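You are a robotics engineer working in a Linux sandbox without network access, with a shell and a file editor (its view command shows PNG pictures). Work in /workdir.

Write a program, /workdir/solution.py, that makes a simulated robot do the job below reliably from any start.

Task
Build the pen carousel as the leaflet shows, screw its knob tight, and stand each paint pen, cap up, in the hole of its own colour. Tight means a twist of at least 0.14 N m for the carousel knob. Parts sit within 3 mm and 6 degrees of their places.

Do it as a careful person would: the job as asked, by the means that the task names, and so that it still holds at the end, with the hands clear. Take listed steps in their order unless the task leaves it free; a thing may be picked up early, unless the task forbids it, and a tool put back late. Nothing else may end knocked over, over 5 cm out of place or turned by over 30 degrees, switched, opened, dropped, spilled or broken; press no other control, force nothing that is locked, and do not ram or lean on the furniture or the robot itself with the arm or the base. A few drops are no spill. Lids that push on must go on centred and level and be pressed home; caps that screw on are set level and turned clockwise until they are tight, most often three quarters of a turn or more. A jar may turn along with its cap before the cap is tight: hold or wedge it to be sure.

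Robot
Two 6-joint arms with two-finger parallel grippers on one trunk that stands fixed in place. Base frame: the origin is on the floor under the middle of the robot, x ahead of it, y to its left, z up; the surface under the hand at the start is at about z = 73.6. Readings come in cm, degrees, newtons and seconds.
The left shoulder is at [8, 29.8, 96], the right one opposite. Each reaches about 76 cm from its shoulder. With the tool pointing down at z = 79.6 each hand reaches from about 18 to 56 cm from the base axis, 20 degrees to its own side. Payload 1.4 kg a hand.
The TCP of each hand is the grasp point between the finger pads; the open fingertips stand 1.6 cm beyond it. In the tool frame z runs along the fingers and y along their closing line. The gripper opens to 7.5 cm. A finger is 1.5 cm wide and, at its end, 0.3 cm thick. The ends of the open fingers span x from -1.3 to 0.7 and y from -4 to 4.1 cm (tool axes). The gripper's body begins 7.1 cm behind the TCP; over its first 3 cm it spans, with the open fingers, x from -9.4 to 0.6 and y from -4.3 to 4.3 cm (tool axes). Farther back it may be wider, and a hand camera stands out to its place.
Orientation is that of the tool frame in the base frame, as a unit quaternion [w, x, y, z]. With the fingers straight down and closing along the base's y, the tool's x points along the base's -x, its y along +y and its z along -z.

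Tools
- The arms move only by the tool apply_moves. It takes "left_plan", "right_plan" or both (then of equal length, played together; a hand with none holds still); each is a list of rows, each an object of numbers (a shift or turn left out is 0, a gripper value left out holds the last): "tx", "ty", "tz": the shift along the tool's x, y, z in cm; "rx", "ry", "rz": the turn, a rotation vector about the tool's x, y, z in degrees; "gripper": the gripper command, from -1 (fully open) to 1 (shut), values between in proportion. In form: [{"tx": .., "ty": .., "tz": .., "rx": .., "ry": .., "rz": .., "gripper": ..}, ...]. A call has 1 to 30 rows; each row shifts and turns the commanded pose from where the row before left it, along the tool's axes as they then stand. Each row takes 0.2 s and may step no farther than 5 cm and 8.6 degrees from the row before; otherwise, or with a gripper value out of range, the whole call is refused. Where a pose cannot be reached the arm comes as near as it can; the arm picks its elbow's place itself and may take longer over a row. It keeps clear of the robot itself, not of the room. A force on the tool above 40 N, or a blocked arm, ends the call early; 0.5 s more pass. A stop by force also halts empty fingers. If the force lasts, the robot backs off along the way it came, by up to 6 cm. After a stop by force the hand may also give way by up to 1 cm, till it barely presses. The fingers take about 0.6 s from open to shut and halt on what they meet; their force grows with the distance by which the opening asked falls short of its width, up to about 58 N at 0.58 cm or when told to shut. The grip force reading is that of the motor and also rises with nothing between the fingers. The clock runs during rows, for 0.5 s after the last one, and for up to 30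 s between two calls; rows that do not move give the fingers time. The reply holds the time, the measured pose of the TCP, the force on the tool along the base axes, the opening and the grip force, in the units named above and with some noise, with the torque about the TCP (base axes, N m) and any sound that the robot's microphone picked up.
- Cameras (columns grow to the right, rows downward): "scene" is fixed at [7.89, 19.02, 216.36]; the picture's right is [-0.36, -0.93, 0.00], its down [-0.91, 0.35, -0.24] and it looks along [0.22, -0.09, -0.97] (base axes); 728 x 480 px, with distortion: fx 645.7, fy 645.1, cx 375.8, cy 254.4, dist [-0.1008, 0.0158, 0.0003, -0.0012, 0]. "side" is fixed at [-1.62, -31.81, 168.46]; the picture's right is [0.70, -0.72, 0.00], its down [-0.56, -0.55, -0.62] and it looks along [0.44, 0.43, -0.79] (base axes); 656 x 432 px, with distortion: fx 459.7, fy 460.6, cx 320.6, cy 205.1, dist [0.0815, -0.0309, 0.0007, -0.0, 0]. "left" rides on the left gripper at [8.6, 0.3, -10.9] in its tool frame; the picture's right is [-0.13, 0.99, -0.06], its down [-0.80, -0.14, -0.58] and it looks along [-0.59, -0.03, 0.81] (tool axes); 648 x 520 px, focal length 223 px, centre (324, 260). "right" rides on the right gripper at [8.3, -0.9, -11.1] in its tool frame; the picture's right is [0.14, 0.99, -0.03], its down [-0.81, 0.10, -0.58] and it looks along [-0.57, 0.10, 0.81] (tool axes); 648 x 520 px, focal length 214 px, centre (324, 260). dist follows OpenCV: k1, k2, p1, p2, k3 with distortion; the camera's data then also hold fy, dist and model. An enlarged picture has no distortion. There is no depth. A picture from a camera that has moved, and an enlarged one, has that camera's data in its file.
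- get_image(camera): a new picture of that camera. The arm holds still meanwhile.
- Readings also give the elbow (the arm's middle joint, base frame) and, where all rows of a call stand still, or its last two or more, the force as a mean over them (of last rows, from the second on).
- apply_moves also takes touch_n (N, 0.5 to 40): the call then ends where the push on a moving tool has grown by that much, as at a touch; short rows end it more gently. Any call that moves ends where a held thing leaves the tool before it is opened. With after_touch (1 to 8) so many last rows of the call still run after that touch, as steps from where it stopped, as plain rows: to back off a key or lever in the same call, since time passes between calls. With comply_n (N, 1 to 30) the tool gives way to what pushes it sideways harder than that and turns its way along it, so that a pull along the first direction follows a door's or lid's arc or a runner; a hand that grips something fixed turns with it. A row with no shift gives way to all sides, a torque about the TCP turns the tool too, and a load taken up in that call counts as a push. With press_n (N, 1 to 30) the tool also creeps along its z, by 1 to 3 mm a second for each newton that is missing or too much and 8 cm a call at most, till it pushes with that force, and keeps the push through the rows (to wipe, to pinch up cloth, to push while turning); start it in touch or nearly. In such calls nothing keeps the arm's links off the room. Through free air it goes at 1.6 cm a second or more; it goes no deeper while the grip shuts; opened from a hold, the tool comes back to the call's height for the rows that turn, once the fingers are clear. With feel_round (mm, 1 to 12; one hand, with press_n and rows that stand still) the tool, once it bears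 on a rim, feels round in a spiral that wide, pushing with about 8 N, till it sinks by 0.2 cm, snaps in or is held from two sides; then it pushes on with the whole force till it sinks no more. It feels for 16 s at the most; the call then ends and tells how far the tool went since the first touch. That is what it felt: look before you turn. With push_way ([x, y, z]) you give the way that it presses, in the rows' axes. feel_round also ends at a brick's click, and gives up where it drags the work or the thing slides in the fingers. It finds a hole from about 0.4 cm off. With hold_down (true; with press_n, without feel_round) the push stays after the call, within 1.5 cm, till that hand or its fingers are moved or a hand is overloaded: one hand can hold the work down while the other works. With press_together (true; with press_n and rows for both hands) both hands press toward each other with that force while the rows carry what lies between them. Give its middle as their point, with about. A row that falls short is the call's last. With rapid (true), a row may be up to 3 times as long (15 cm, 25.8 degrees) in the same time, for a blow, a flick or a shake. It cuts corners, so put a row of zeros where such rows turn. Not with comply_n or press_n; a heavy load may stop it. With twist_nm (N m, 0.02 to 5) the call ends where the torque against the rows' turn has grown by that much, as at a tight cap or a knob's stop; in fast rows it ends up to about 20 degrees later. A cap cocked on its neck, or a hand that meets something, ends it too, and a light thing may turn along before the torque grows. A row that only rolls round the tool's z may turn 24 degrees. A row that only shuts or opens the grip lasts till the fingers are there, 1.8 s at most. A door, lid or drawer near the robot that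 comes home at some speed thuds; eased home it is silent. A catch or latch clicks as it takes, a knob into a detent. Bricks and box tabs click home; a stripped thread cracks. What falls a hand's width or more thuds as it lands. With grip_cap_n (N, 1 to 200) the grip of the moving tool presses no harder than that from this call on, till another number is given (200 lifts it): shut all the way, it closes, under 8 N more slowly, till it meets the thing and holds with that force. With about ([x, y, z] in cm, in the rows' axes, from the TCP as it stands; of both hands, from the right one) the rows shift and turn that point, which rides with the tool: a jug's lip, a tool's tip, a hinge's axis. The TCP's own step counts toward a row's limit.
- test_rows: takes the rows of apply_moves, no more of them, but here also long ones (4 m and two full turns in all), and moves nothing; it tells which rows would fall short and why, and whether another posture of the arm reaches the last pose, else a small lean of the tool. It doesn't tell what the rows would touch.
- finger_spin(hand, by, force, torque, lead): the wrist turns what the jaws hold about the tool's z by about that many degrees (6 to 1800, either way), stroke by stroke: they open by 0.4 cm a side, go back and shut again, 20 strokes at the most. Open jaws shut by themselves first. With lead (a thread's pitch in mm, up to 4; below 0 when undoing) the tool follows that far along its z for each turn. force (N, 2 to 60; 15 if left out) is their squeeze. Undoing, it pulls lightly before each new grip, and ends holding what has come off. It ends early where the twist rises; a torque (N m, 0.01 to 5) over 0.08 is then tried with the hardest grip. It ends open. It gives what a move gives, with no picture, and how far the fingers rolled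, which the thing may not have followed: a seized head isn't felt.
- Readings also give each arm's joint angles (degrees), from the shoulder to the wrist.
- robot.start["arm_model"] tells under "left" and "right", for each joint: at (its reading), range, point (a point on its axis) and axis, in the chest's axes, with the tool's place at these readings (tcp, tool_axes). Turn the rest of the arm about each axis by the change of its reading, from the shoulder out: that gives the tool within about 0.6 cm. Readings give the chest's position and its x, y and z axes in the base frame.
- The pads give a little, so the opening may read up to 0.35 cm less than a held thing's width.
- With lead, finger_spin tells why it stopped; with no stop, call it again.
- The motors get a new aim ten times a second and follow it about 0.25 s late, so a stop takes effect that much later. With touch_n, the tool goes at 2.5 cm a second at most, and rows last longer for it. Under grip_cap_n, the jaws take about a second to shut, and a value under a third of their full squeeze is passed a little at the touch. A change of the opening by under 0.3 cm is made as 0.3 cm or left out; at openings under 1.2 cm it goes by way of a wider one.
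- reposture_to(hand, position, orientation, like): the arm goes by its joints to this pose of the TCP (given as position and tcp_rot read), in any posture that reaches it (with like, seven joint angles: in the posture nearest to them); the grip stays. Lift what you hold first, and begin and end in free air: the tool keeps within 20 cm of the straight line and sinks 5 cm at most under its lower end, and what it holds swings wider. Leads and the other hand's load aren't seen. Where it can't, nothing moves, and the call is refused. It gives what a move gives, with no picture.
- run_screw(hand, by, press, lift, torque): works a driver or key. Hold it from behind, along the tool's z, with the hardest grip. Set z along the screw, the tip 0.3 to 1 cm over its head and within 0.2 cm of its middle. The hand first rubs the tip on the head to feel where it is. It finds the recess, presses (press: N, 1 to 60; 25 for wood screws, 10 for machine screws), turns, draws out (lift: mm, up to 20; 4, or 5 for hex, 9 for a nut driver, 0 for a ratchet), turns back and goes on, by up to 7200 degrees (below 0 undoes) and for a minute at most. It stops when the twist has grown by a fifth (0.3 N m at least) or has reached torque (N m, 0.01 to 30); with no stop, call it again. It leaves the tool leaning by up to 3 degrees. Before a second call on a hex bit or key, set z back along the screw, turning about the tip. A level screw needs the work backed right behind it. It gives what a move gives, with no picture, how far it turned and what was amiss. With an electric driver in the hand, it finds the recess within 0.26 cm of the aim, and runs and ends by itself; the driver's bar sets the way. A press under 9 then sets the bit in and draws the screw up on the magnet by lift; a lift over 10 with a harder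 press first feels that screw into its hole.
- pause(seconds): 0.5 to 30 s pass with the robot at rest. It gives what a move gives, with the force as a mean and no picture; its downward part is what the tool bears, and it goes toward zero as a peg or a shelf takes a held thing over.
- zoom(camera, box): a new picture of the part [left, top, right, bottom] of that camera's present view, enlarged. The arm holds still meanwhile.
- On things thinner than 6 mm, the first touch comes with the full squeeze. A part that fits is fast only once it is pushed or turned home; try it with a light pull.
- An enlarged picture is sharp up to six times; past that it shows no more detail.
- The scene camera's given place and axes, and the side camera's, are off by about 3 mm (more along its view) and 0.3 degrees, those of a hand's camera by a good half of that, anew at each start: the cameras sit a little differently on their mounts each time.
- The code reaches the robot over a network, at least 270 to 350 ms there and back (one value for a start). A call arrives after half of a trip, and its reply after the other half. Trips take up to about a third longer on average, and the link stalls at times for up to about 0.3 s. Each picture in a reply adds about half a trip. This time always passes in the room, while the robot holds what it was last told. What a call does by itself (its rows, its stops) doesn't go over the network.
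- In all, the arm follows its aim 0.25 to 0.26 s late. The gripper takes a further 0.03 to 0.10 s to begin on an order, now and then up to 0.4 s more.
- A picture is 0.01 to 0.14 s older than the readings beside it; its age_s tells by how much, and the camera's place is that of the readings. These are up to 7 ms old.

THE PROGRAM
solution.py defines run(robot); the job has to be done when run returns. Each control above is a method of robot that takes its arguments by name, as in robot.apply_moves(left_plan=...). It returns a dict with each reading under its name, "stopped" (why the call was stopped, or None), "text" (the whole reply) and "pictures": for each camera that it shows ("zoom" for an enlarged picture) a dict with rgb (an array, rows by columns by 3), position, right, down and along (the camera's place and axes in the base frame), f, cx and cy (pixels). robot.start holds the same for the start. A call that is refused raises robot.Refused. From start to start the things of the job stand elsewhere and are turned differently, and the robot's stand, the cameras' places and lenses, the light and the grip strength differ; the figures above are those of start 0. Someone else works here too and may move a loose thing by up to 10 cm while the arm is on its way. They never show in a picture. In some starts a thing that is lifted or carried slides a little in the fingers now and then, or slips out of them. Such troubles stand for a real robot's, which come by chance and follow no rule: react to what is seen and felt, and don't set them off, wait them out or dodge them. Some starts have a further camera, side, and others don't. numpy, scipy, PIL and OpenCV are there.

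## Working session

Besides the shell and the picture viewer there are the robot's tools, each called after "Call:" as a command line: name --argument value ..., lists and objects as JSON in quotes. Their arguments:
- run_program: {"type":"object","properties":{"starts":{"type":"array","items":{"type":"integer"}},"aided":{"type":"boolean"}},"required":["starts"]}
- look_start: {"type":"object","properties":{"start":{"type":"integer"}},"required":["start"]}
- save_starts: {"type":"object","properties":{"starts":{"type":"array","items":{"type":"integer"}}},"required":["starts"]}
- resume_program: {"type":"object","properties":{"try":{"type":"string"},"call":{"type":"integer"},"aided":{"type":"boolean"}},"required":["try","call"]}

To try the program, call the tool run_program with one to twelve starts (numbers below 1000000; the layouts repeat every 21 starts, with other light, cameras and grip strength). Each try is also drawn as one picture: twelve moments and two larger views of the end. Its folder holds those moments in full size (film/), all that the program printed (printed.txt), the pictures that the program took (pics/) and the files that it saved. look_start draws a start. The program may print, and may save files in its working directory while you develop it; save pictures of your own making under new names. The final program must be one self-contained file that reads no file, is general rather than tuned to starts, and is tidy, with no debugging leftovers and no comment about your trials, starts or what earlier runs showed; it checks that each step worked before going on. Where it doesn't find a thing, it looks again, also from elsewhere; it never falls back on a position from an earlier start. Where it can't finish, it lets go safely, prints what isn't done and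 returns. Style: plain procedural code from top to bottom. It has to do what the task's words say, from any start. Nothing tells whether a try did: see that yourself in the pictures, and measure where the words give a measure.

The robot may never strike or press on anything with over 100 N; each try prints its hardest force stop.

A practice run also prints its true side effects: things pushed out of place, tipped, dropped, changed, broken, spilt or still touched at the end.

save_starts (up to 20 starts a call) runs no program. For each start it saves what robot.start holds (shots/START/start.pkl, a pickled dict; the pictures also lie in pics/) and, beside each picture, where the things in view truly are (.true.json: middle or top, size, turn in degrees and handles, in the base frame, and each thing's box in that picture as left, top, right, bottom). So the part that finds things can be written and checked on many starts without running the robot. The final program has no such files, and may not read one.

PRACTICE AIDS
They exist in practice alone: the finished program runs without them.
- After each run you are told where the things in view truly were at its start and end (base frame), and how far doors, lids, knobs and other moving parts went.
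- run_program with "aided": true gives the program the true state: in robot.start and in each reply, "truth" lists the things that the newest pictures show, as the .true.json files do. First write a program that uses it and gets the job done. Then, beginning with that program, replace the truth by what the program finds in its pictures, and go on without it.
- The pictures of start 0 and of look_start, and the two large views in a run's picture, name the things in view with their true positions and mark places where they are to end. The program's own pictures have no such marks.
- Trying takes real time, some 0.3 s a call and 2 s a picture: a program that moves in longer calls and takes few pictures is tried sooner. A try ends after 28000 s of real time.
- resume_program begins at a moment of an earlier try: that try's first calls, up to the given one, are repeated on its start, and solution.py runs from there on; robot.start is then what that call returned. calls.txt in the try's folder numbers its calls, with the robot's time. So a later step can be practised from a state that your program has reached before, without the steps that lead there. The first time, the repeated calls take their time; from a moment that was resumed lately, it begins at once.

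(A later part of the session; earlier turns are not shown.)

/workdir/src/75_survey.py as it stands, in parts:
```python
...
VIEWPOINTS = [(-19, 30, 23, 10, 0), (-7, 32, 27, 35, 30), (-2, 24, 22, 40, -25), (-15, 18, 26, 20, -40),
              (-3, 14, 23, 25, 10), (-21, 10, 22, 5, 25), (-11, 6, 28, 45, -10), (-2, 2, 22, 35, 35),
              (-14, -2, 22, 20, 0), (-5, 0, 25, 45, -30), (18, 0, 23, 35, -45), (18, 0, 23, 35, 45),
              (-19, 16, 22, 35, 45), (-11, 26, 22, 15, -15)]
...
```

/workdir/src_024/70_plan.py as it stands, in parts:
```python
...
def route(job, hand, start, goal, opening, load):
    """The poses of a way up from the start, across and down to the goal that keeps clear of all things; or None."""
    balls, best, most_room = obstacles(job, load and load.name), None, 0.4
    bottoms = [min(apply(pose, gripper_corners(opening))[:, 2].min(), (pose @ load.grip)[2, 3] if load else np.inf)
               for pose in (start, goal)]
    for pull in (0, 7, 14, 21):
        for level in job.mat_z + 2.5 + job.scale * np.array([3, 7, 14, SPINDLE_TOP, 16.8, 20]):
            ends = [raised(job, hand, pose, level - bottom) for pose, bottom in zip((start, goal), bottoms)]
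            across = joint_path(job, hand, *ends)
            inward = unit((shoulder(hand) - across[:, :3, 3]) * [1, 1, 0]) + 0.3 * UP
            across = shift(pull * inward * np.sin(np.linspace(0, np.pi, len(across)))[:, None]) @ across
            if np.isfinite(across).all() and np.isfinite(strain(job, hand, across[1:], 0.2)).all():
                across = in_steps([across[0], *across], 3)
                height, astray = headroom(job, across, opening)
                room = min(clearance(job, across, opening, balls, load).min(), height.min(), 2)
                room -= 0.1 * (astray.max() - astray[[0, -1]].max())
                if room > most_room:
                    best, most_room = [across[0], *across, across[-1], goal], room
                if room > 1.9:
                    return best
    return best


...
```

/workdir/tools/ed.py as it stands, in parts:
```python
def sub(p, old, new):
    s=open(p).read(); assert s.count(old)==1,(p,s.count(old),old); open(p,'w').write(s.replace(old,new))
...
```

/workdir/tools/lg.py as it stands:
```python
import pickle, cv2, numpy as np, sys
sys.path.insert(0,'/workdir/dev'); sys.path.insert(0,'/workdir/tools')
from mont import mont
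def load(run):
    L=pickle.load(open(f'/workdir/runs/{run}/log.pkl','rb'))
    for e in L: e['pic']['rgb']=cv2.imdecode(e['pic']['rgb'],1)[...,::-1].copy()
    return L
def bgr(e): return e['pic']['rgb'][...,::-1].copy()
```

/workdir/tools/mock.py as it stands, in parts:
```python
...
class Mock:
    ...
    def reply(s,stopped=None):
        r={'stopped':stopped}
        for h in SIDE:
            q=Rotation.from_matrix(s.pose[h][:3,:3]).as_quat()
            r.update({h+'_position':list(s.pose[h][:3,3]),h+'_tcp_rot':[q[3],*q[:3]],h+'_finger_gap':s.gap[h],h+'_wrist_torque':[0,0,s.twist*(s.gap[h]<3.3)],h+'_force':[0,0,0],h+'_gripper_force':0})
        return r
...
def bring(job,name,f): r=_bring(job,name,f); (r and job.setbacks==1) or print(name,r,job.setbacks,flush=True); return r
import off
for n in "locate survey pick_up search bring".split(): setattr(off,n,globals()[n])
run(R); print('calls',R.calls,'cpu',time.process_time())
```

```bash
cd /workdir && cat src/80_handle.py src/85_knob.py src/88_run.py; cat dev/common.py dev/last.py
```

```text
# ---------------------------------------------------------------- picking up and putting down

def rise(job, hand, height, step=2.0):
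    glide(job, hand, [raised(job, hand, aim_of(job, hand), height)], step)


def let_go(job, hand, wider=0.9):
    set_fingers(job, hand, gap(job, hand) + wider)
    rise(job, hand, 5)


def reach_down(job, hand, tool):
    """Brings the open fingers down round a thing; tells whether nothing was in their way."""
    for height in (2, 4):
        glide(job, hand, [lifted(tool, 2.4)], 1.0, touch_n=6)
        if sink_to(job, hand, tool, 0.1) < 0.5:
            return True
        rise(job, hand, height)
    return False


def pick_up(job, hold):
    """Takes a close look at a thing, grips it and lifts it a little; tells whether the hand then holds it."""
    hand, name, planned = hold.hand, hold.name, hold.tool @ hold.grip
    opening = min(width_of(job, name) + np.clip(hold.room + 0.4, 0.8, 2), WIDE_OPEN)
    if not (park(job, OTHER[hand]) and travel(job, hand, raised(job, hand, hold.tool, 8.5), opening)):
        park(job, hand)
        return False
    guess = spun_like(planned, job.poses.pop(name))
    views = [close_view(job, hand, name, guess)]
    glide(job, hand, [lifted(hold.tool, 3.3)], 1.5)
    views.append(close_view(job, hand, name, guess))
    tilt, spin = (0.7, 4 * (name == "colour wheel")) if guess[2, 2] > 0.998 else (5, 5)
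    pose = sighted(job, name, [guess], views, [0.35, 0.35, 0.2, tilt, tilt, spin, 0])
    if pose is None:
        return False
    tool = spun_like(pose, planned) @ inv(hold.grip)
    if not reach_down(job, hand, tool):
        if job.setbacks % 2 == 0:
            job.poses[name] = pose
        return False
    hold.grip = inv(tool_now(job, hand)) @ pose
    set_fingers(job, hand, 0, grip_cap_n=GRIP_FORCE)
    if abs(gap(job, hand) + 0.1 - width_of(job, name)) > 0.45:
        let_go(job, hand)
        return False
    rise(job, hand, 4, 0.8)
    return holding(job, hold)


def measure_grip(job, load, view):
    """Sees, in the load's views and this one, how it sits in the fingers: about as thought, or else slid or swung."""
    back = inv(tool_now(job, load.hand))
    load.views.append(altered(view, pose=back @ view.pose, hands=[(np.eye(4), gap(job, load.hand) + 0.6)],
                              screens=[(shape, back @ pose) for shape, pose in screens_for(job, load.name)]))
    shape, fits, to_beat = altered(SHAPES[load.name], pivot=apply(inv(load.grip), [0, 0, 1.1])[2] / job.scale), [], 0
    for slide, side, pivot in ((0.2, 0.15, 0.8), (0.5, 0.03, 0.4), (0.1, 0.03, 10), (0.5, 0.03, 5)):
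        guess, spin = fits[0].pose if fits else load.grip, side * (20 if load.name == "colour wheel" else 5)
        fits.append(locate(shape, [guess], job.scale, load.views, [slide, side, slide, spin, pivot, spin, 0]))
        if fits[-1].found.max() > 0.22 and fits[-1].length > to_beat:
            load.grip, to_beat = fits[-1].pose, 1.1 * fits[-1].length


def foot_miss(job, load, tool):
    """The way from where the foot of a load is to where a tool pose would have it."""
    return ((tool - tool_now(job, load.hand)) @ load.grip)[:3, 3]


def lower(job, load, tool):
    """Lowers the tool to a pose, wiggling its load in where it catches; tells whether it got there."""
    hand, catches, stride = load.hand, 0, 0.9
    for step in range(16):
        miss, caught = foot_miss(job, load, tool), held_up(job, hand)
        if not holding(job, load):
            break
        if -miss[2] < 0.25 + 0.02 * step + 0.3 * bool(caught):
            return True
        if catches > 4 or norm(miss[:2]) > 0.8:
            break
        if caught:
            catches, stride = catches + 1, 0.9
            spiral = (0.3 + 0.1 * catches) * np.sin(np.linspace(0, np.pi, 25))[:, None] * heading(45.0 * np.arange(25))
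            send(job, hand, shift(spiral - 0.6 * UP) @ read_pose(job.reply, hand))
        else:
            glide(job, hand, [shift(max(miss[2], -stride) * job.base[:3, 2]) @ aim_of(job, hand)], 0.4, touch_n=5)
            stride *= 2
    return False


def carry_over(job, load, site):
    """Carries a thing to above a site and sees how it sits by then; gives the hold for setting it down, or None."""
    for _ in range(3):
        hold = best_holds(job, load.hand, load.name, site, load.grip[None])[0]
        if hold.cost == np.inf or not travel(job, load.hand, lifted(hold.tool, site.clear), load=load):
            return None
        load.views = []
        measure_grip(job, load, close_view(job, load.hand, load.name, tool_now(job, load.hand) @ load.grip))
        if norm((load.grip - hold.grip)[:3, 3]) < 0.8 and angle_between(load.grip[:3, 2], hold.grip[:3, 2]) < 6:
            break
    return hold


def aim_at(job, load, site):
    """Takes a close look at a thing just above its holder; gives the site's pose as it appears from there."""
    view = look_at(job, load.hand, middle_of(job, load.name, site.pose) + site.entry * UP, size_of(job, load.name) + 2.5)
    measure_grip(job, load, view)
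    target = site.pose
    if site.holder == "colour wheel":
        wheel = job.poses[site.holder]
        seen = sighted(job, site.holder, wheel @ turn("z", [0, -6, 6]), [view], [0.1, 0.1, 0.05, 0, 0, 1.6, 0])
        if seen is not None:
            target, site.pose = seen @ inv(wheel) @ site.pose, note_wheel(job, seen) @ site.pose
    return target


def ease_in(job, load, tool):
    """Sinks to a pose in tiny steps, steering the foot of the load; gives up before it drags what it may land on."""
    most_lag = above_command(job, load.hand) + 0.6
    for _ in range(10):
        miss = foot_miss(job, load, tool)
        if -miss[2] < 0.1 or job.reply["stopped"] or norm(miss[:2]) > 0.45 or above_command(job, load.hand) > most_lag:
            break
        nudge(job, load.hand, np.r_[np.clip(0.5 * miss[:2], -0.08, 0.08), -0.25])
    return -miss[2] < 0.2


def set_in(job, load, site, nearer):
    """Brings a thing into a site, aiming that much nearer to the shoulder, without letting go; tells whether it got there."""
    hand, hold = load.hand, carry_over(job, load, site)
    if hold is None:
        return False
    target = hold.tool @ hold.grip

    def tool_above(height):
        return shift(height * job.base[:3, 2]) @ spun_like(target, tool_now(job, hand) @ load.grip) @ inv(load.grip)

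    if not glide(job, hand, [tool_above(site.clear - 0.3), tool_above(site.entry + 1.6)], 1.0, touch_n=6):
        return False
    if site.holder == "colour wheel":
        sink_to(job, hand, tool_above(site.entry + 0.7), 0.2, load.grip[:3, 3])
    if site.holder:
        target = shift(nearer * heading(bearing_of(shoulder(hand) - target[:3, 3]))) @ aim_at(job, load, site)
    if site.holder == "colour wheel":
        sink_to(job, hand, tool_above(site.entry + 0.25), 0.08, load.grip[:3, 3])
        if not ease_in(job, load, tool_above(site.entry - 0.7)):
            return False
    else:
        sink_to(job, hand, tool_above(site.entry + 0.45), 0.09 if site.holder else 0.3, load.grip[:3, 3])
    return lower(job, load, tool_above(hold.early + 0.05))


def release(job, load, site):
    """Lets go of a thing at a site, and sees where it then is."""
    hand, name = load.hand, load.name
    if name == "knob" and site.holder:
        start_thread(job, hand)
    released = tool_now(job, hand) @ load.grip
    guesses = [spun_like(site.pose, released), released]
    wider, slide, spin = (0.9, 0.08, 0) if site.holder else (2.0, 0.4, 5)
    let_go(job, hand, wider)
    for _ in range(2):
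        view = close_view(job, hand, name, guesses[0])
        pose = sighted(job, name, guesses, [view], [slide, slide, 0.25, 1, 1, 6 if name == "colour wheel" else spin, 0])
        if pose is not None:
            job.poses[name] = pose
            break
        rise(job, hand, 4)


def put_down(job, load, site):
    """Sets a thing down at a site or, failing that, at a spare one or on whatever lies below it."""
    hand, name = load.hand, load.name
    # The soft arm yields away from its shoulder when the load touches, so the near side of a hole is the safer one.
    for attempt, nearer in enumerate([0.08, 0.15, 0.4, -0.2, 0.6] + [0.08] * 4):
        if attempt > 4:
            site = min(spare_sites(job, name, attempt > 6), default=site,
                       key=lambda spare: best_holds(job, hand, name, spare, load.grip[None])[0].cost + RANDOM.uniform())
        if set_in(job, load, site, nearer):
            return release(job, load, site)
        if not holding(job, load):
            break
        rise(job, hand, 2)
    else:
        nudge(job, hand, (job.mat_z - tool_now(job, hand)[2, 3]) * UP, touch_n=5)
    let_go(job, hand)


def arrived(job, name, site):
    """Whether a thing sits at a site, as far as the arms' errors let one tell; the knob may have sunk onto its thread."""
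    pose = job.poses[name]
    x, y, z = apply(inv(site.pose), pose[:3, 3])
    centred = np.hypot(x, y) < min(SHAPES[name].radius + 0.6, 2)
    return centred and -1.4 < z < 0.85 and angle_between(pose[:3, 2], site.pose[:3, 2]) < 6


def pen_in_the_way(job, name):
    """The pen next to a small part, if the wheel is there to hold it for a while."""
    away = {pen: norm((job.poses[pen] - job.poses[name])[:2, 3]) for pen in PENS if pen in job.poses}
    if name not in PENS + LARGE and "colour wheel" in job.poses and min(away.values(), default=np.inf) < 15:
        return min(away, key=away.get)


def bring(job, name, sites_of):
    """Puts a thing at one of the sites that a function lists for it; tells whether it was seen there in the end."""
    searches, aside = 0, []
    for job.setbacks in range(14):
        if name not in job.poses:
            if searches > 3:
                break
            search(job, name, searches > 0 or name in PENS)
            searches += 1
            continue
        goals = sites_of(job, name)
        for goal in goals:
            if arrived(job, name, goal):
                job.poses[name] = spun_like(goal.pose, job.poses[name])
                for pen in aside:
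                    bring(job, pen, rack_sites)
                return True
        hold, site = plan_move(job, name, goals)
        if hold is None:
            pen = pen_in_the_way(job, name)
            if pen and bring(job, pen, wheel_sites):
                aside.append(pen)
            else:
                del job.poses[name]
        elif pick_up(job, hold):
            searches = 0
            motion = follow_wheel(job) if site.holder == "colour wheel" else None
            if motion is not None:
                site = site_at(job, name, motion @ site.pose, site.holder, site.entry, site.slack)
            put_down(job, hold, site)
    return False


# ---------------------------------------------------------------- screwing the knob

def turn_on_spindle(job, hand, angle, step=8.0, **options):
    """Turns a hand about the spindle, as far as the arm allows; tells whether nothing stopped it."""
    angles = np.linspace(0, angle, int(abs(angle) / step) + 2)[1:]
    poses = job.base @ turn("z", angles) @ inv(job.base) @ aim_of(job, hand)
    poses = poses[:np.cumprod(np.isfinite(strain(job, hand, poses) + strain(job, hand, lifted(poses, 3)))).sum()]
    return send(job, hand, reading_for(job, hand, poses), **options)


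def start_thread(job, hand):
    """Presses the knob lightly onto its stud and gives it a first turn."""
    nudge(job, hand, -0.9 * UP, 0.3)
    turn_on_spindle(job, hand, -80, 5)
    nudge(job, hand, np.clip(tool_now(job, hand)[2, 3] - aim_of(job, hand)[2, 3], 0, 1) * UP)


def best_stroke(job):
    """The hand that can turn the knob farthest in one go, with its poses along that stroke, 10 degrees apart."""
    usable = (LEANS >= 0) & (LEANS <= 55)
    grips, strokes = grips_for(job, "knob", higher=0.15)[usable], []
    for hand in SIDE:
        facing = turn("z", bearing_of(job.base[:3, 3] - shoulder(hand)))
        tools = spun_like(job.poses["knob"], facing) @ SPINS @ inv(grips)[:, None]
        fine = np.isfinite(strain(job, hand, lifted(tools, -1), 1.5) + strain(job, hand, lifted(tools, 3), 1.5))
        for lean, poses, row in zip(LEANS[usable], tools, fine):
            before, after = np.cumprod(row[17:9:-1]).sum(), np.cumprod(row[18:26]).sum()
            merit = before + after - strain(job, hand, poses[18]) - ((lean - 22) / 12) ** 2
            strokes.append((merit, hand, poses[18 - before:18 + after]))
    return max(strokes, key=lambda stroke: stroke[0])[1:]


def twist(job, hand):
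    return job.reply[hand + "_wrist_torque"][2]


def final_twist(job, hand, stroke, force):
    """Turns the knob on in small steps; gives the torque that it took, beyond that of the empty hand."""
    readings = []
    set_fingers(job, hand, width_of(job, "knob") + 1.5)
    start = stroke[max(len(stroke) // 2 - 4, 0)]
    turn_on_spindle(job, hand, wrap(bearing_of(start[:3, 1]) - bearing_of(aim_of(job, hand)[:3, 1])))
    for step in range(19):
        if step == 5:
            set_fingers(job, hand, 0, grip_cap_n=force)
        turn_on_spindle(job, hand, -4, 3)
        readings.append(twist(job, hand))
        taken = np.mean(sorted(readings[5:] + [0, 0, 0])[-3:]) - np.mean(readings[:5])
        if step > 6 and taken > TIGHT + 0.08:
            break
    return taken


def tighten(job):
    """Screws the knob down stroke by stroke; tells whether it then is tight and seen on its seat."""
    hand, stroke = best_stroke(job)
    opening, force, tight = width_of(job, "knob") + 1.5, GRIP_FORCE, False
    seat = job.base @ shift(job.scale * SEATS["knob"] * UP)
    if len(stroke) < 3 or not (park(job, OTHER[hand]) and travel(job, hand, lifted(stroke[0], 3), opening)):
        return False
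    travel_left, angle = job.poses.pop("knob")[2, 3] - seat[2, 3], 10 * (len(stroke) - 1)
    for turned in np.arange(0, 16, angle / 360):
        sunk = min(PITCH * turned, travel_left)
        glide(job, hand, [lifted(stroke[0], -sunk)], 1.0)
        set_fingers(job, hand, 0, grip_cap_n=force)
        if gap(job, hand) < 2:
            break
        if turned < 1.2:
            nudge(job, hand, -0.6 * UP)
        free = turn_on_spindle(job, hand, -angle, twist_nm=0.2)
        if turned > 3 and (not free or twist(job, hand) > 0.15):
            taken = final_twist(job, hand, stroke, force)
            tight = taken > TIGHT + 0.04
            force = min(force + 6 * (taken > 0.09), 50)
        if tight:
            break
        set_fingers(job, hand, opening)
        turn_on_spindle(job, hand, wrap(bearing_of(stroke[0][:3, 1]) - bearing_of(aim_of(job, hand)[:3, 1]) - 90) + 90)
    let_go(job, hand)
    pose = sighted(job, "knob", [seat, lifted(seat, 0.8)], [close_view(job, hand, "knob", seat)], [0.08, 0.08, 0.25, 1, 1, 0, 0])
    if pose is not None:
        job.poses["knob"] = pose
    return tight and pose is not None and pose[2, 3] < seat[2, 3] + 0.45


# ---------------------------------------------------------------- the job

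def new_job(robot):
    lenses = robot.start["pictures"]
    job = SimpleNamespace(robot=robot, lenses=lenses, joints={}, play=dict.fromkeys(SIDE, 0.0), poses={}, racks=[],
                          errors=dict.fromkeys(SIDE, 0 * ERROR_SPREAD), scale=1.0, mat_z=TABLE_Z + MAT_THICKNESS, setbacks=0)
    job.command = {hand: read_pose(robot.start, hand) for hand in SIDE}
    job.mount = {camera: inv(job.command.get(camera, np.eye(4))) @ camera_pose(lenses[camera]) for camera in [*SIDE, "scene"]}
    job.true_mount = dict(job.mount)
    take_readings(job, robot.start)
    return job


def do_job(job):
    """Goes through the leaflet's steps; gives what isn't done."""
    if not survey(job):
        return "nothing is built: the base or the pens were not found"
    for name in SEATS:
        if not bring(job, name, home_sites):
            return f"the {name} and all that follows it are not in place"
    if not any((("knob" in job.poses or bring(job, "knob", home_sites)) and tighten(job)) for _ in range(3)):
        return "the knob is not tight and the pens are not in place"
    if not any(all(park(job, hand) for hand in SIDE) and follow_wheel(job) is not None for _ in range(3)):
        return "the wheel's colours were not seen and the pens are not in place"
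    pens = PENS
    for _ in range(2):
        pens = [pen for pen in pens if not bring(job, pen, home_sites)]
    return pens and "not in place: " + ", ".join(pens)


def run(robot):
    job = new_job(robot)
    undone = do_job(job)
    if job.racks:
        for hand in SIDE:
            park(job, hand)
    print("Not done: " + undone if undone else "The carousel is built, its knob is tight and the pens stand in their holes.")


# ---- dev helpers
import pickle, time, faulthandler, resource, os, traceback
np.set_printoptions(precision=2, suppress=True, linewidth=200)
try: resource.setrlimit(resource.RLIMIT_CPU, (2500, 2520))
except ValueError: pass
_fh = open('hang.txt', 'w')
def watchdog(seconds): faulthandler.dump_traceback_later(seconds, exit=True, file=_fh)
watchdog(9000)
DEV = SimpleNamespace(calls=0, views=0, truth={}, t0=time.time(), job=None, aim=None)
def log(*a):
    with open('log.txt', 'a') as f: print(f'[{DEV.calls} v{DEV.views - 1}]', *[round(float(x), 2) if isinstance(x, (float, np.floating)) else x for x in a], file=f)
class Proxy:
    def __init__(s, robot): s.r = robot; s.start = robot.start; s.Refused = robot.Refused
    def __getattr__(s, name):
        def call(**kw):
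            r = getattr(s.r, name)(**kw); DEV.calls += 1
            for t in r.get('truth') or []: DEV.truth[t['name'].replace(' paint', '')] = dict(t, at=DEV.calls)
            if 'left_position' in r:
                with open('moves.txt', 'a') as f:
                    for h in SIDE:
                        if h + '_plan' in kw or kw.get('hand') == h:
                            more = {k: v for k, v in r.items() if not k.startswith(('left_', 'right_', 'chest')) and k not in ('t', 'text', 'pictures', 'stopped', 'truth') and 'joints allow' not in k}
                            print(DEV.calls, h[0], len(kw.get(h + '_plan', [])), {k: v for k, v in kw.items() if 'plan' not in k} or '', r[h + '_position'], 'lag', (DEV.job.command[h] - read_pose(r, h))[:3, 3], 'F', r.get(h + '_mean force', r[h + '_force']), 'M', r[h + '_wrist_torque'], 'gap', r[h + '_finger_gap'], r[h + '_gripper_force'], ('miss', apply(read_pose(r, h) @ tool_error(DEV.job, h, read_pose(r, h)), DEV.aim[1]) - apply(*DEV.aim))[1] if DEV.aim else '', r['stopped'] or '', more or '', file=f)
                            if r['stopped'] or more: log('  !!', r['stopped'], more)
            return r
        return call
_take_view = take_view
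def take_view(job, camera, box=None):
    view = _take_view(job, camera, box)
    d = dict(vars(view)); d['rgb'] = cv2.imencode('.jpg', view.rgb[..., ::-1], [cv2.IMWRITE_JPEG_QUALITY, 97, cv2.IMWRITE_JPEG_SAMPLING_FACTOR, cv2.IMWRITE_JPEG_SAMPLING_FACTOR_444])[1]; d['tag'] = DEV.calls; d['truth'] = dict(DEV.truth)
    with open('views.pkl', 'ab') as f: pickle.dump(d, f)
    view.index = DEV.views; DEV.views += 1
    return view
def checkpoint(job, name):
    with open('cps.pkl', 'ab') as f: pickle.dump(({k: v for k, v in vars(job).items() if k not in ('robot', 'lenses', 'reply')}, DEV.calls, name), f)
def restore(robot, run, call):
    job = SimpleNamespace(robot=Proxy(robot), lenses=pickle.load(open(f'/workdir/runs/{run}/lenses.pkl', 'rb')), reply=robot.start); DEV.job = job
    pickle.dump(job.lenses, open('lenses.pkl', 'wb'))
    with open(f'/workdir/runs/{run}/cps.pkl', 'rb') as f:
        for _ in range(1000):
            d, DEV.calls, name = pickle.load(f)
            if DEV.calls == call: vars(job).update(d); return job
def vs_truth(name, pose):
    t = DEV.truth.get(name)
    return f"truth d{middle_of(DEV.job, name, pose) - t['centre']} tilt {t['tilt']}" if t and t['at'] == DEV.calls else ''
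def spy(after=None, before=None):
    def deco(name):
        f = globals()[name]
        def g(*a, **k):
            pre = before(*a, **k) if before else None
            r = f(*a, **k)
            if after: after(r, pre, *a, **k)
            return r
        globals()[name] = g
    return deco
def _lean(g): return round(np.degrees(np.arctan2(-g[0, 2], -g[2, 2])))
def _new(job, pre, robot): job.robot = Proxy(robot); DEV.job = job; pickle.dump(job.lenses, open('lenses.pkl', 'wb'))
spy(_new)('new_job')
DEV.fits = []
spy(lambda r, pre, *a, **k: DEV.fits.append(r))('locate')
spy(lambda r, pre, *a: log('bundle miss', r[1], len(a[2])))('adjust_bundle')
spy(lambda r, pre, job: (checkpoint(job, 'survey'), log('survey', r, r and (to_six(job.base), round(job.scale, 3), job.mat_edges, [n for n in [*SEATS, *PENS] if n not in job.poses]))))('survey')
spy(lambda r, pre, job, n, f: log('done' if r else 'FAILED', n, 'tries', job.setbacks, 'cpu', time.process_time(), 'wall', time.time() - DEV.t0, 'MB', resource.getrusage(0).ru_maxrss // 1000),
    lambda job, n, f: (checkpoint(job, n), log('BRING', n, f.__name__)))('bring')
spy(lambda r, pre, job, n, goals: log(' plan', r[0] and (r[0].hand, _lean(r[0].grip), round(float(r[0].cost), 1), round(float(r[0].room), 1), r[1].holder, r[1].pose[:3, 3])))('plan_move')
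spy(lambda r, pre, job, n, guesses, views, spread: log('  sighted' if r is not None else '  UNSEEN', n, views[-1].camera[0], DEV.fits[-1].found, 'moved', middle_of(job, n, DEV.fits[-1].pose) - middle_of(job, n, guesses[0]), to_six(inv(guesses[0]) @ DEV.fits[-1].pose)[3:], vs_truth(n, DEV.fits[-1].pose)))('sighted')
spy(lambda r, pre, job, load, view: log('  grip' if load.grip is DEV.fits[-4].pose else '  GRIP', np.array([f.found[0] for f in DEV.fits[-4:]]), np.array([round(f.length, 1) for f in DEV.fits[-4:]]), 'moved', (tool_now(job, load.hand) @ (load.grip - pre))[:3, 3], to_six(load.grip @ inv(pre))[3:], 'gap', gap(job, load.hand), vs_truth(load.name, tool_now(job, load.hand) @ load.grip)), lambda job, load, *a: load.grip)('measure_grip')
spy(lambda r, pre, job, load, tool: log('  lowered' if r else '  STUCK', DEV.calls - pre, -foot_miss(job, load, tool)), lambda *a: DEV.calls)('lower')
spy(lambda r, pre, job, hand, tool: r or log('  BLOCKED', (tool_now(job, hand) - tool)[:3, 3]))('reach_down')
spy(lambda r, pre, *a, **k: r or log('  NO TRAVEL'))('travel')
spy(lambda r, pre, job, hold: r or log('  NO PICK gap', gap(job, hold.hand)))('pick_up')
spy(lambda r, pre, job, n, thorough: log(' SEARCH', n, thorough, n in job.poses and (job.poses[n][:3, 3], job.poses[n][:3, 2], vs_truth(n, job.poses[n]))), lambda job, n, t: checkpoint(job, 'search'))('search')
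spy(lambda r, pre, job, hand, stroke, force: log('  final twist', r, force))('final_twist')
spy(lambda r, pre, job: log('tightened', r, DEV.calls - pre[1]), lambda job: (checkpoint(job, 'tighten'), DEV.calls))('tighten')
spy(lambda r, pre, job: log('  wheel turned', None if r is None else to_six(r)[5]))('follow_wheel')
spy(lambda r, pre, job: (checkpoint(job, 'end'), log('END', r)))('do_job')
def _aim(a): DEV.aim = a
spy(lambda *a, **k: _aim(None), lambda job, hand, pose, within, point=(0, 0, 0): _aim((pose, point)))('sink_to')
spy(lambda *a, **k: _aim(None), lambda job, load, tool: _aim((tool, load.grip[:3, 3])))('lower')
spy(lambda *a, **k: _aim(None), lambda job, load, tool: _aim((tool, load.grip[:3, 3])))('ease_in')
spy(lambda r, pre, job, load, tool: log('  eased' if r else '  MISSED', DEV.calls - pre, -foot_miss(job, load, tool)), lambda *a: DEV.calls)('ease_in')
import fcntl, ctypes
_lock = open('/tmp/heavy%d.lock' % (os.getpid() % 2), 'w')
def _unlock(*a, **k): ctypes.CDLL('libc.so.6').malloc_trim(0); fcntl.flock(_lock, fcntl.LOCK_UN)
for _n in ('calibrate', 'measure_base', 'find_pens', 'find_parts', 'find_pen', 'plan_move'): spy(_unlock, lambda *a, **k: fcntl.flock(_lock, fcntl.LOCK_EX))(_n)
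_run = run
def run(robot):
    try: _run(robot)
    except Exception: log('CRASH', traceback.format_exc()[-900:])
```

```bash
cd /workdir && cat tools/off.py tools/t11.py tools/ed.py; ls runs | tail -30
```

```text
import sys,glob,time,pickle; sys.path.insert(0,'/workdir/tools')
import numpy as np
from lg import load,mont
np.set_printoptions(precision=2, suppress=True, linewidth=200)
for _f in sorted(glob.glob('/workdir/src/[0-8]*.py')): exec(compile(open(_f).read(),_f,'exec'))
from scipy.spatial.transform import Rotation
def rpose(h,r):
    q=r[h+'_tcp_rot'];P=shift(r[h+'_position']);P[:3,:3]=Rotation.from_quat(list(q[1:])+[q[0]]).as_matrix();return P
def survey_data(i,calibrated=True):
    L=load(f'S{i}');job=SimpleNamespace(mount={'scene':camera_pose(L[0]['pic'])},z=75.,scale=1.)
    for h in SIDE:
        M=[inv(rpose(h,e['read']))@camera_pose(e['pic']) for e in L if e['cam']==h and e['tag']=='cal']
        job.mount[h]=M[0]@to_pose(np.mean([to_six(inv(M[0])@m) for m in M],0))
    V=[];last={'left':75,'right':-75};play={}
    for e in L[1:]:
        c=e['pic'];v=SimpleNamespace(camera=e['cam'],rgb=c['rgb'],pose=camera_pose(c),f=c['f'],centre=np.array([c['cx'],c['cy']])-.5,tag=e['tag'],hands=[],screens=[])
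        if v.camera in SIDE:
            h=v.camera;v.joints=arm_joints(h,v.pose@inv(job.mount[h]))
            if e['tag']=='cal': play[h]=np.sign(v.joints[0]-last[h]);last[h]=v.joints[0]
            v.play=play[h]
        V.append(v)
    T={t['name']:t for t in L[0]['truth']}
    if calibrated:
        u=pickle.load(open(f'/workdir/runs/S{i}/cal.pkl','rb'))
        for v,p in zip(V,view_poses(job,V,u)):
            v.pose=p
            if v.camera in SIDE: v.hands=[(p@inv(job.mount[v.camera]),7.5)]
        job.errors=dict(zip(SIDE,u[:-6].reshape(2,-1)))
    return job,V,T
def views_of(run):
    V=[]
    with open(f'/workdir/runs/{run}/views.pkl','rb') as f:
        try:
            for _ in range(100000):
                d=pickle.load(f);d['rgb']=cv2.imdecode(d['rgb'],1)[...,::-1].copy();d.setdefault('screens',[]);V.append(SimpleNamespace(**d))
        except EOFError: pass
    return V
def B(v): return v.rgb[...,::-1].copy()
def rectify(v,P,a,b,ra,rb,k=40,off=(0,0,0),gamma=0.6):
    A,Bb=np.meshgrid(np.arange(ra[0],ra[1],1/k),np.arange(rb[0],rb[1],1/k))
    pts=np.zeros(A.shape+(3,))+off;pts[...,a]=A;pts[...,b]=Bb
    im=np.uint8(255*(sample(B(v),project(v,apply(P,pts)))/255.)**gamma)
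    for x in range(ra[0],ra[1]):
        cv2.putText(im,str(x),(int((x-ra[0])*k),10),0,.4,(0,0,255),1)
        for y in range(rb[0],rb[1]): cv2.circle(im,(int((x-ra[0])*k),int((y-rb[0])*k)),3 if x==y==0 else 1,(0,0,255),-1)
    for y in range(rb[0],rb[1]): cv2.putText(im,str(y),(0,int((y-rb[0])*k)+4),0,.4,(0,0,255),1)
    return im
def draw(v,shape,pose,scale=1.,im=None,off=0,col=(0,0,255),screens=()):
    im=B(v) if im is None else im
    p,n=outline(shape,sized(pose,scale),altered(v,screens=list(screens) or v.screens))
    for u in project(v,apply(sized(pose,scale),p))+off: cv2.circle(im,(int(u[0]*16),int(u[1]*16)),18,col,-1,cv2.LINE_AA,4)
    return im
def tri(obs):
    A=np.zeros((3,3));b=np.zeros(3)
    for v,u in obs:
        w=rays(v,u);M=np.eye(3)-np.outer(w,w);A+=M;b+=M@v.pose[:3,3]
    p=np.linalg.solve(A,b);return p,np.array([norm(project(v,p)-u) for v,u in obs])
def in_tool(view, tool):
    w = SimpleNamespace(**vars(view)); w.pose = inv(tool) @ view.pose; w.hands = [(inv(tool) @ t, g) for t, g in view.hands]; return w
def job_at(run,call=None,name=None):
    with open(f'/workdir/runs/{run}/cps.pkl','rb') as f:
        for _ in range(1000):
            d,c,n=pickle.load(f)
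            if c==call or n==name: return SimpleNamespace(**d,lenses=pickle.load(open(f'/workdir/runs/{run}/lenses.pkl','rb')),reply={'left_finger_gap':4,'right_finger_gap':4})
from off import *
J=pickle.load(open('jobs.pkl','rb'));O=pickle.load(open('pens.pkl','rb'))
def parked_(hand): return tool_pose(shoulder(hand)+24*heading(85*SIDE[hand])+6*UP,85*SIDE[hand],12)
def getjob(i):
    job=J[i];_,P,seen,T=O[i];job.play={'left':0,'right':0};job.setbacks=0
    m=norm((PEN_TINTS-PEN_TINTS.mean(0))[:,None]-(seen-seen.mean(0)))**2;job.poses.update(zip(PENS,P[linear_sum_assignment(m)[1]]));return job
def lean_of(g): return round(np.degrees(np.arctan2(-g[0,2],-g[2,2])))
if __name__=='__main__':
  for i in ([int(a)+21 for a in sys.argv[2:]] or J):
    job=getjob(i);t=time.process_time();at={h:parked(h) for h in SIDE};out=[];last=[None];L=[]
    def go(n,f):
        aside=[]
        for k in range(5):
            G=f(job,n);m,site=plan_move(job,n,G)
            if m is None:
                p=min(PENS,key=lambda p:norm((job.poses[p]-job.poses[n])[:2,3]));out.append(n+' NOPLAN '+p)
                if n in PENS: return
                go(p,wheel_sites);aside.append(p);continue
            h=m.hand;put=best_holds(job,h,n,site,m.grip[None])[0];home=any(site is g for g in G);w=width_of(job,n);bad=''
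            if last[0] and last[0]!=h:
                if route(job,last[0],at[last[0]],parked(last[0]),7.5,None) is None: bad+=' NOPARK'
                at[last[0]]=parked(last[0])
            if route(job,h,at[h],lifted(m.tool,7),w+1.6,None) is None: bad+=' NOGO'
            if route(job,h,lifted(m.tool,4),lifted(put.tool,site.clear),w,m) is None: bad+=' NOCARRY'
            at[h]=lifted(put.tool,put.early+5);last[0]=h;L.append(f'{h[0]}{lean_of(m.grip)}')
            if bad or m.cost+put.cost>float(sys.argv[1]) or not home: out.append(f'{n[:7]} {h[0]}{lean_of(m.grip)} c{m.cost:.1f}+{put.cost:.1f} rm{m.room:.1f}/{put.room:.1f} e{put.early:.1f} J5 {arm_joints(h,m.tool)[4]:.0f}/{arm_joints(h,put.tool)[4]:.0f}'+bad+('' if home else f' VIA{site.pose[:3,3].round()}{site.pose[:3,2].round(1)}'))
            job.poses[n]=site.pose@turn('z',i*77.)
            if home: break
        for p in aside: go(p,rack_sites)
    for n in list(SEATS)+PENS:
        go(n,home_sites)
        if n=='knob': h,S=best_stroke(job);L.append(f'[{h[0]}{len(S)*10-10}@{angle_between(S[0,:3,2],-UP):.0f}]');job.poses[n]=job.base@shift(job.scale*SEATS[n]*UP)
    print(i%21,round(time.process_time()-t,1),' '.join(L),'\n    '*bool(out)+' | '.join(out),flush=True)
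def sub(p, old, new):
    s=open(p).read(); assert s.count(old)==1,(p,s.count(old),old); open(p,'w').write(s.replace(old,new))
def between(p,a,b,new):
    s=open(p).read(); i=s.index(a); j=s.index(b,i) if b else len(s); open(p,'w').write(s[:i]+new+s[j:])
024_start81
024_start82
024_start97
025_start67
025_start73
025_start81
026_start67
S21
S22
S23
S24
S25
S26
S27
S28
S29
S30
S31
S32
S33
S34
S35
S36
S37
S38
S39
S40
partref.pkl
penref.pkl
penref2.pkl
```

```bash
cd /workdir/tools && export OPENBLAS_NUM_THREADS=1 && python3 - <<'E'
from ed import *
sub('../src/70_plan.py','if np.isfinite(across).all() and np.isfinite(strain','if np.isfinite(strain')
sub('mock.py',"r={'stopped':stopped}","r={'stopped':stopped,'text':'now the measured one' if stopped else ''}")
sub('mock.py',"import off\n","import off\nif n_survey<42: del VIEWPOINTS[10:12]\n")
sub('t11.py',"job.setbacks=0\n","job.setbacks=0\n    for e in job.errors.values(): e[0]-=0.42*e[9]\n")
E
(timeout 550 python3 mock.py 020_start50 1 1 2>&1 | tail -30) & (timeout 550 python3 t11.py 12 2>&1 | cut -c1-420) ; wait
```

```text
survey True 20
brass collar True 2
   slip
   slip
   search yellow pen True
yellow pen True 3
   slip
   search green pen True
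green pen True 3
   slip
   search purple pen True
purple pen True 3
   slip
   search brown pen True
brown pen True 4
The carousel is built, its knob is tight and the pens stand in their holes.
calls 812 cpu 86.244002345
0 18.2 r45 l50 l40 l35 l35 r40 l35 l35 [l140@20] l45 l45 l35 l55 r60 r60 l50 r50 l45 l50 l60 r45 
1 16.6 r50 l50 l70 r35 r35 r40 r35 r35 [l110@35] r50 l50 r55 l45 r40 r45 l35 l40 l45 r55 r45 r40 
2 13.4 l-25 l50 l-25 l35 l25 l5 l20 l-25 [l150@20] l50 l50 l50 l50 l50 l45 l50 l40 l30 l35 l45 l45 
3 13.6 r50 r50 r50 l35 l30 l-30 l35 l35 [l150@20] l50 l50 l70 r65 l45 l45 l55 l50 l65 l50 l40 l45 
4 13.7 r50 l50 l35 l35 l35 l40 l30 l35 [l140@30] l45 l65 l40 r65 r65 l50 r55 l45 l60 l50 l45 l55 
5 17.4 r50 l50 r40 r35 r35 r35 l35 l35 [r120@30] r50 r35 l50 l45 l45 l50 r50 r45 r50 l55 l50 r55 
6 20.8 r50 l50 r-55 r35 l35 l35 r30 r35 [l140@35] r50 l45 l50 l50 r35 r40 r45 l40 r50 l40 r50 l45 
7 16.4 r50 l50 l-30 l35 l30 r45 l40 r45 [l150@20] r70 r65 r55 r50 l50 l50 l55 l55 l50 l45 l30 l30 
8 18.5 l50 r50 l40 l35 l35 l35 l35 l40 [l140@25] r45 l40 l40 l45 l50 r50 r45 r55 l50 l40 r40 r50 
9 18.6 r50 l50 l45 r35 l35 l30 l30 l35 [l120@35] r50 l45 l40 l45 l50 r55 r50 l50 r50 l50 r50 l55 
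10 16.9 l50 r50 l40 l35 l35 l30 l30 l35 [l140@30] r50 r50 l65 l50 l35 l40 r60 l35 l50 l50 r50 r50 
11 28.3 r50 r50 r50 r50 r35 r50 r50 l35 r35 l35 r35 r35 [r120@35] l55 r50 r50 l50 r55 l45 l50 l45 r50 r55 l50 r50 
    short spacer NOPLAN orange pen | short spacer NOPLAN yellow pen
12 36.9 l50 l50 r40 r35 r35 l35 r40 r-120 r55 [l120@35] l45 r50 l50 r50 r45 l50 r55 l45 l65 l45 l40 r55 
    knob r-120 c0.4+0.6 rm2.8/3.0 e0.0 J5 13/-19 VIA[ 31. -29.  77.][-0.3 -1.   0. ]
13 15.8 r50 r45 r40 l35 l35 r35 l35 l35 [l140@40] l50 l60 l45 r55 r55 r50 l45 l50 l65 l45 l70 l45 
14 18.9 l50 l50 l45 r35 r35 l35 l45 l35 [l120@35] r50 r40 r45 l35 r50 l50 l55 r50 l50 l50 r50 l35 
15 18.6 r50 l50 l45 l35 l35 l35 l35 r35 [l140@30] l45 l50 l45 l55 r50 r55 l35 r60 r55 r55 l45 r45 
16 14.4 l-25 l50 l-30 l35 l0 l20 l45 l40 [l150@20] l45 l45 l50 l45 l50 l55 l50 l35 l25 l35 l40 l45 
17 17.4 l50 r50 r40 r35 l35 r35 l30 r35 [l140@40] l50 r50 r50 r50 l50 l45 l50 r55 r35 l55 l50 r50 
18 16.8 l50 r50 l40 r40 r35 l35 r45 l40 [r140@35] r45 l45 l50 r50 r65 r70 r45 r50 r45 r55 l50 l55 
19 16.4 l-25 l50 l40 l35 l35 r40 r40 l35 [l140@20] r45 l70 l45 l35 l30 l30 l35 l50 r55 r50 r50 r55 
```

```bash
cd /workdir && cat src/[0-8]*.py > /tmp/all.py && awk 'length>120' /tmp/all.py | wc -l && grep -n '.\{121,\}' src/*.py | cut -c1-230; python3 -m pyflakes /tmp/all.py 2>&1 | head; python3 - <<'E'
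import ast,re
s=open('/tmp/all.py').read();t=ast.parse(s)
top=set()
for n in t.body:
    if isinstance(n,ast.FunctionDef): top.add(n.name)
    elif isinstance(n,ast.Assign):
        for x in ast.walk(n):
            if isinstance(x,ast.Name) and isinstance(x.ctx,ast.Store) and x.id.isupper(): top.add(x.id)
loads=[x.id for x in ast.walk(t) if isinstance(x,ast.Name) and isinstance(x.ctx,ast.Load)]
print('unused',[n for n in top if n not in loads])
for f in t.body:
    if isinstance(f,ast.FunctionDef):
        st={x.id for x in ast.walk(f) if isinstance(x,ast.Name) and isinstance(x.ctx,ast.Store)}|{a.arg for a in ast.walk(f) if isinstance(a,ast.arg)}
        ld={x.id for x in ast.walk(f) if isinstance(x,ast.Name) and isinstance(x.ctx,ast.Load)}
        if st&top or st-ld-{'_'}: print(f.name,'shadow',st&top,'unused',st-ld-{'_'})
E
```

```text
50
src/25_gripper.py:31:    """How far the hand, and its camera's line of sight to the fingertips, stay from the robot's own trunk and shoulders."""
src/30_pictures.py:95:        if len(cuts) < count and in_picture(view, middle, half / 3) and not behind_hands(view.hands, view.pose[:3, 3], point[None])[0]:
src/40_calib.py:77:        if (unit(point - eyes) * ways).sum(1).min() > 0.99 and norm(point - eyes).min() > 8 and (ways @ ways.T).min() < 0.99:
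src/40_calib.py:106:            by_unknown = np.concatenate([rates[..., :3, 3], spin[..., [2, 0, 1], [1, 2, 0]]], -1).reshape(len(prior), -1)
src/40_calib.py:140:    fingers = SimpleNamespace(points=np.r_[points, points * [1, -1, 1]], tangents=np.r_[tangents, tangents * [1, -1, 1]],
src/50_shapes.py:34:            points.append(radius * heading(bearing_of(eye) + side) + np.arange(bottom + 0.12, top - 0.08, 0.18)[:, None] * UP)
src/50_shapes.py:85:        moves = shift(middle + tries[:, :3]) @ turn("x", tries[:, 3]) @ turn("y", tries[:, 4]) @ turn("z", tries[:, 5]) @ shift(-middle)
src/50_shapes.py:92:            lens = np.c_[zoom * view.f * np.eye(3)[:, :2], np.r_[zoom * (view.centre + 0.5) - 0.5, 1]] @ inv(view.pose)[:3]
src/50_shapes.py:93:            spots = np.float32(np.c_[points, np.ones(len(points))][some]) @ (np.float32(lens) @ placed).transpose(0, 2, 1)
src/50_shapes.py:119:    may be a little off by itself. The result holds pose, scale, the length of the edges found and their share in each view.
src/50_shapes.py:157:    pose, score = max((search_shape(shape, guess, scale, views, spread) for guess in guesses), key=lambda found: found[1])
src/55_parts.py:39:    "knob": make_shape([(0, 1.0, 0, 0.6), (0, 1.48, 0.6, 1.9), (0, 1.2, 1.9, 2.2)], [(0.98, 0), (1.45, 0.6), (1.46, 1.9), (1.2, 2.2)]),
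src/55_parts.py:53:PEN_SPOTS = np.outer([0.3, 1, 2, 3.5, 5, 6.5, 8, 9.1, 9.9, 11.9, 12.8], UP)  # the last four lie on either side of the band's ends
src/55_parts.py:56:HOLDS = {"thrust bearing": (3.0, 0.18), "pen tray": (2.8, 0.85), "short spacer": (2.0, 0.28), "colour wheel": (2.8, 1.62),
src/60_find.py:23:    return job.scale * (HOLES[0, 2] + (SEATS["colour wheel"] - PEN_SEAT) * (job.poses["colour wheel"][2, 3] > job.mat_z + 3))
src/60_find.py:48:    return apply(job.base, grid(*(np.arange(-job.mat_edges[k + 2] - margin, job.mat_edges[k] + margin, step) for k in (0, 1))))
src/60_find.py:56:        view.ground = np.median(sample(view.rgb, pixels) if len(pixels) > 40 else view.rgb[::8, ::8].reshape(-1, 3), 0) + 1
src/60_find.py:89:    cv2.circle(near, to_plan(view.pose[:3, 3]).astype(int).tolist(), int(1.5 * (view.pose[2, 3] - z) / PLAN_STEP), 1, -1)
src/60_find.py:99:        votes = (cv2.filter2D(field[..., 0], -1, ring.real) + cv2.filter2D(field[..., 1], -1, ring.imag)) / np.float32(np.abs(ring).sum())
src/60_find.py:100:        spots += [(score, radius, from_plan((pixel + 0.5) / zoom - 0.5 + [x, y], z)) for score, pixel in peaks(votes, count, size)]
src/60_find.py:108:        for score, radius, middle in round_spots(view, SHAPES["base"].radius * np.arange(0.88, 1.13, 0.03), job.mat_z + 0.8, 2):
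src/60_find.py:132:    """Turns the base's frame square with the mat, and measures how far the mat reaches behind, left, ahead and right."""
src/60_find.py:133:    job.base = job.base @ turn("z", max(np.arange(-45, 45, 0.3), key=lambda angle: mat_edge(job, views, angle + 180, 19.5, 35)))
src/60_find.py:165:    blobs = (gaussian_filter((total / count) ** 2, blur / 3) - gaussian_filter((total / count) ** 2, blur)) * on_table(job, points)
src/60_find.py:177:        rim, image = np.array([rim, (rim + np.roll(rim, 1, 1)) / 2]), cv2.GaussianBlur(likeness(name, view), (0, 0), reach / 2)
src/60_find.py:184:    mat, beyond = apply(job.base, apply(inv(job.base), spot) * [1, 1, 0])[2], off_mat(job, at_height(view, spot, job.mat_z + 1))
src/60_find.py:226:    """Fits a part round the most promising guesses, and rates each fit by its edges and colour and by its silhouette."""
src/60_find.py:248:                others = [apply(job.base, (job.scale * SEATS[name] + 1) * UP)] + (colour_blobs(job, name, views) if tipped else [])
src/60_find.py:251:                near, guesses = nearest_views(views, spot, size_of(job, name), 6), resting_poses(job, name, view, spot, tipped)
src/60_find.py:256:            if fit.name not in job.poses and merit > 0.6 and not within(job, job.poses.items(), middle_of(job, fit.name, fit.pose)):
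src/60_find.py:321:    """Lines that may be a pen's axis, the likeliest first, as points and directions: where planes from two views meet."""
src/60_find.py:327:    scores = flank_votes(job, views, points - 3 * axes, points + 3 * axes) - off_colour(TINTS[name] + TOP_LIGHT / 2, views, points)
src/60_find.py:351:            poses = np.vstack([shift(point) @ swing(UP, way) @ shift(np.outer(np.arange(-13, 0, 0.2), UP)) for way in (axis, -axis)])
src/70_plan.py:38:        outside = np.maximum(norm(local[..., :2]) - shape.radius, abs(local[..., 2] - shape.height / 2) - shape.height / 2)
src/70_plan.py:109:    """For each grip the best side from which to hold a thing at a site: cost, tool pose, early release and clearance."""
src/70_plan.py:125:        cost = (above[left] + strain(job, hand, trial)) / 2 + 0.5 * early + 8 * np.maximum(1 - room, 0) ** 2 + 0.3 * astray
src/70_plan.py:136:    return site_at(job, name, wheel @ shift(job.scale * HOLES[index] - depth * UP), "colour wheel", depth, max(depth - 2.7, 0))
src/70_plan.py:144:    return [site_at(job, name, job.base @ shift(job.scale * seat * UP), "base", job.scale * (SPINDLE_TOP - seat), np.clip(12 - seat, 0, 6))]
src/70_plan.py:158:    return vacant(job, name, [site_at(job, name, rack @ shift(hole), "rack", depth) for rack in job.racks for hole in job.scale * RACK_HOLES])
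src/70_plan.py:198:            spares = spares or [(np.min(holds_at(site, {})[1] + usual) + 5, site) for site in spare_sites(job, name, not upright(source.pose))]
src/75_survey.py:5:# Viewpoints of a hand: behind the carousel's base, to the hand's own side, above the mat, lean, and yaw to its own side.
src/75_survey.py:57:            poses = tool_pose(point - np.outer(sorted(range(-12, 45), key=abs), heading(azimuth)), azimuth + side * yaw, lean)
src/75_survey.py:112:    """The pose near a guess at which the views show a thing, or else the last view with more leeway; None if it doesn't."""
src/80_handle.py:107:    view = look_at(job, load.hand, middle_of(job, load.name, site.pose) + site.entry * UP, size_of(job, load.name) + 2.5)
src/80_handle.py:130:    """Brings a thing into a site, aiming that much nearer to the shoulder, without letting go; tells whether it got there."""
src/80_handle.py:191:    """Whether a thing sits at a site, as far as the arms' errors let one tell; the knob may have sunk onto its thread."""
src/85_knob.py:82:    pose = sighted(job, "knob", [seat, lifted(seat, 0.8)], [close_view(job, hand, "knob", seat)], [0.08, 0.08, 0.25, 1, 1, 0, 0])
src/88_run.py:8:                          errors=dict.fromkeys(SIDE, 0 * ERROR_SPREAD), scale=1.0, mat_z=TABLE_Z + MAT_THICKNESS, setbacks=0)
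src/88_run.py:10:    job.mount = {camera: inv(job.command.get(camera, np.eye(4))) @ camera_pose(lenses[camera]) for camera in [*SIDE, "scene"]}
src/88_run.py:39:    print("Not done: " + undone if undone else "The carousel is built, its knob is tight and the pens stand in their holes.")
python3.13: No module named pyflakes
unused ['run']
sink_to shadow {'within'} unused set()
plan_view shadow {'grid'} unused set()
match_features shadow {'likeness'} unused set()
adjust_bundle shadow {'block'} unused set()
resting_poses shadow {'rise'} unused set()
find_parts shadow {'rise'} unused set()
```

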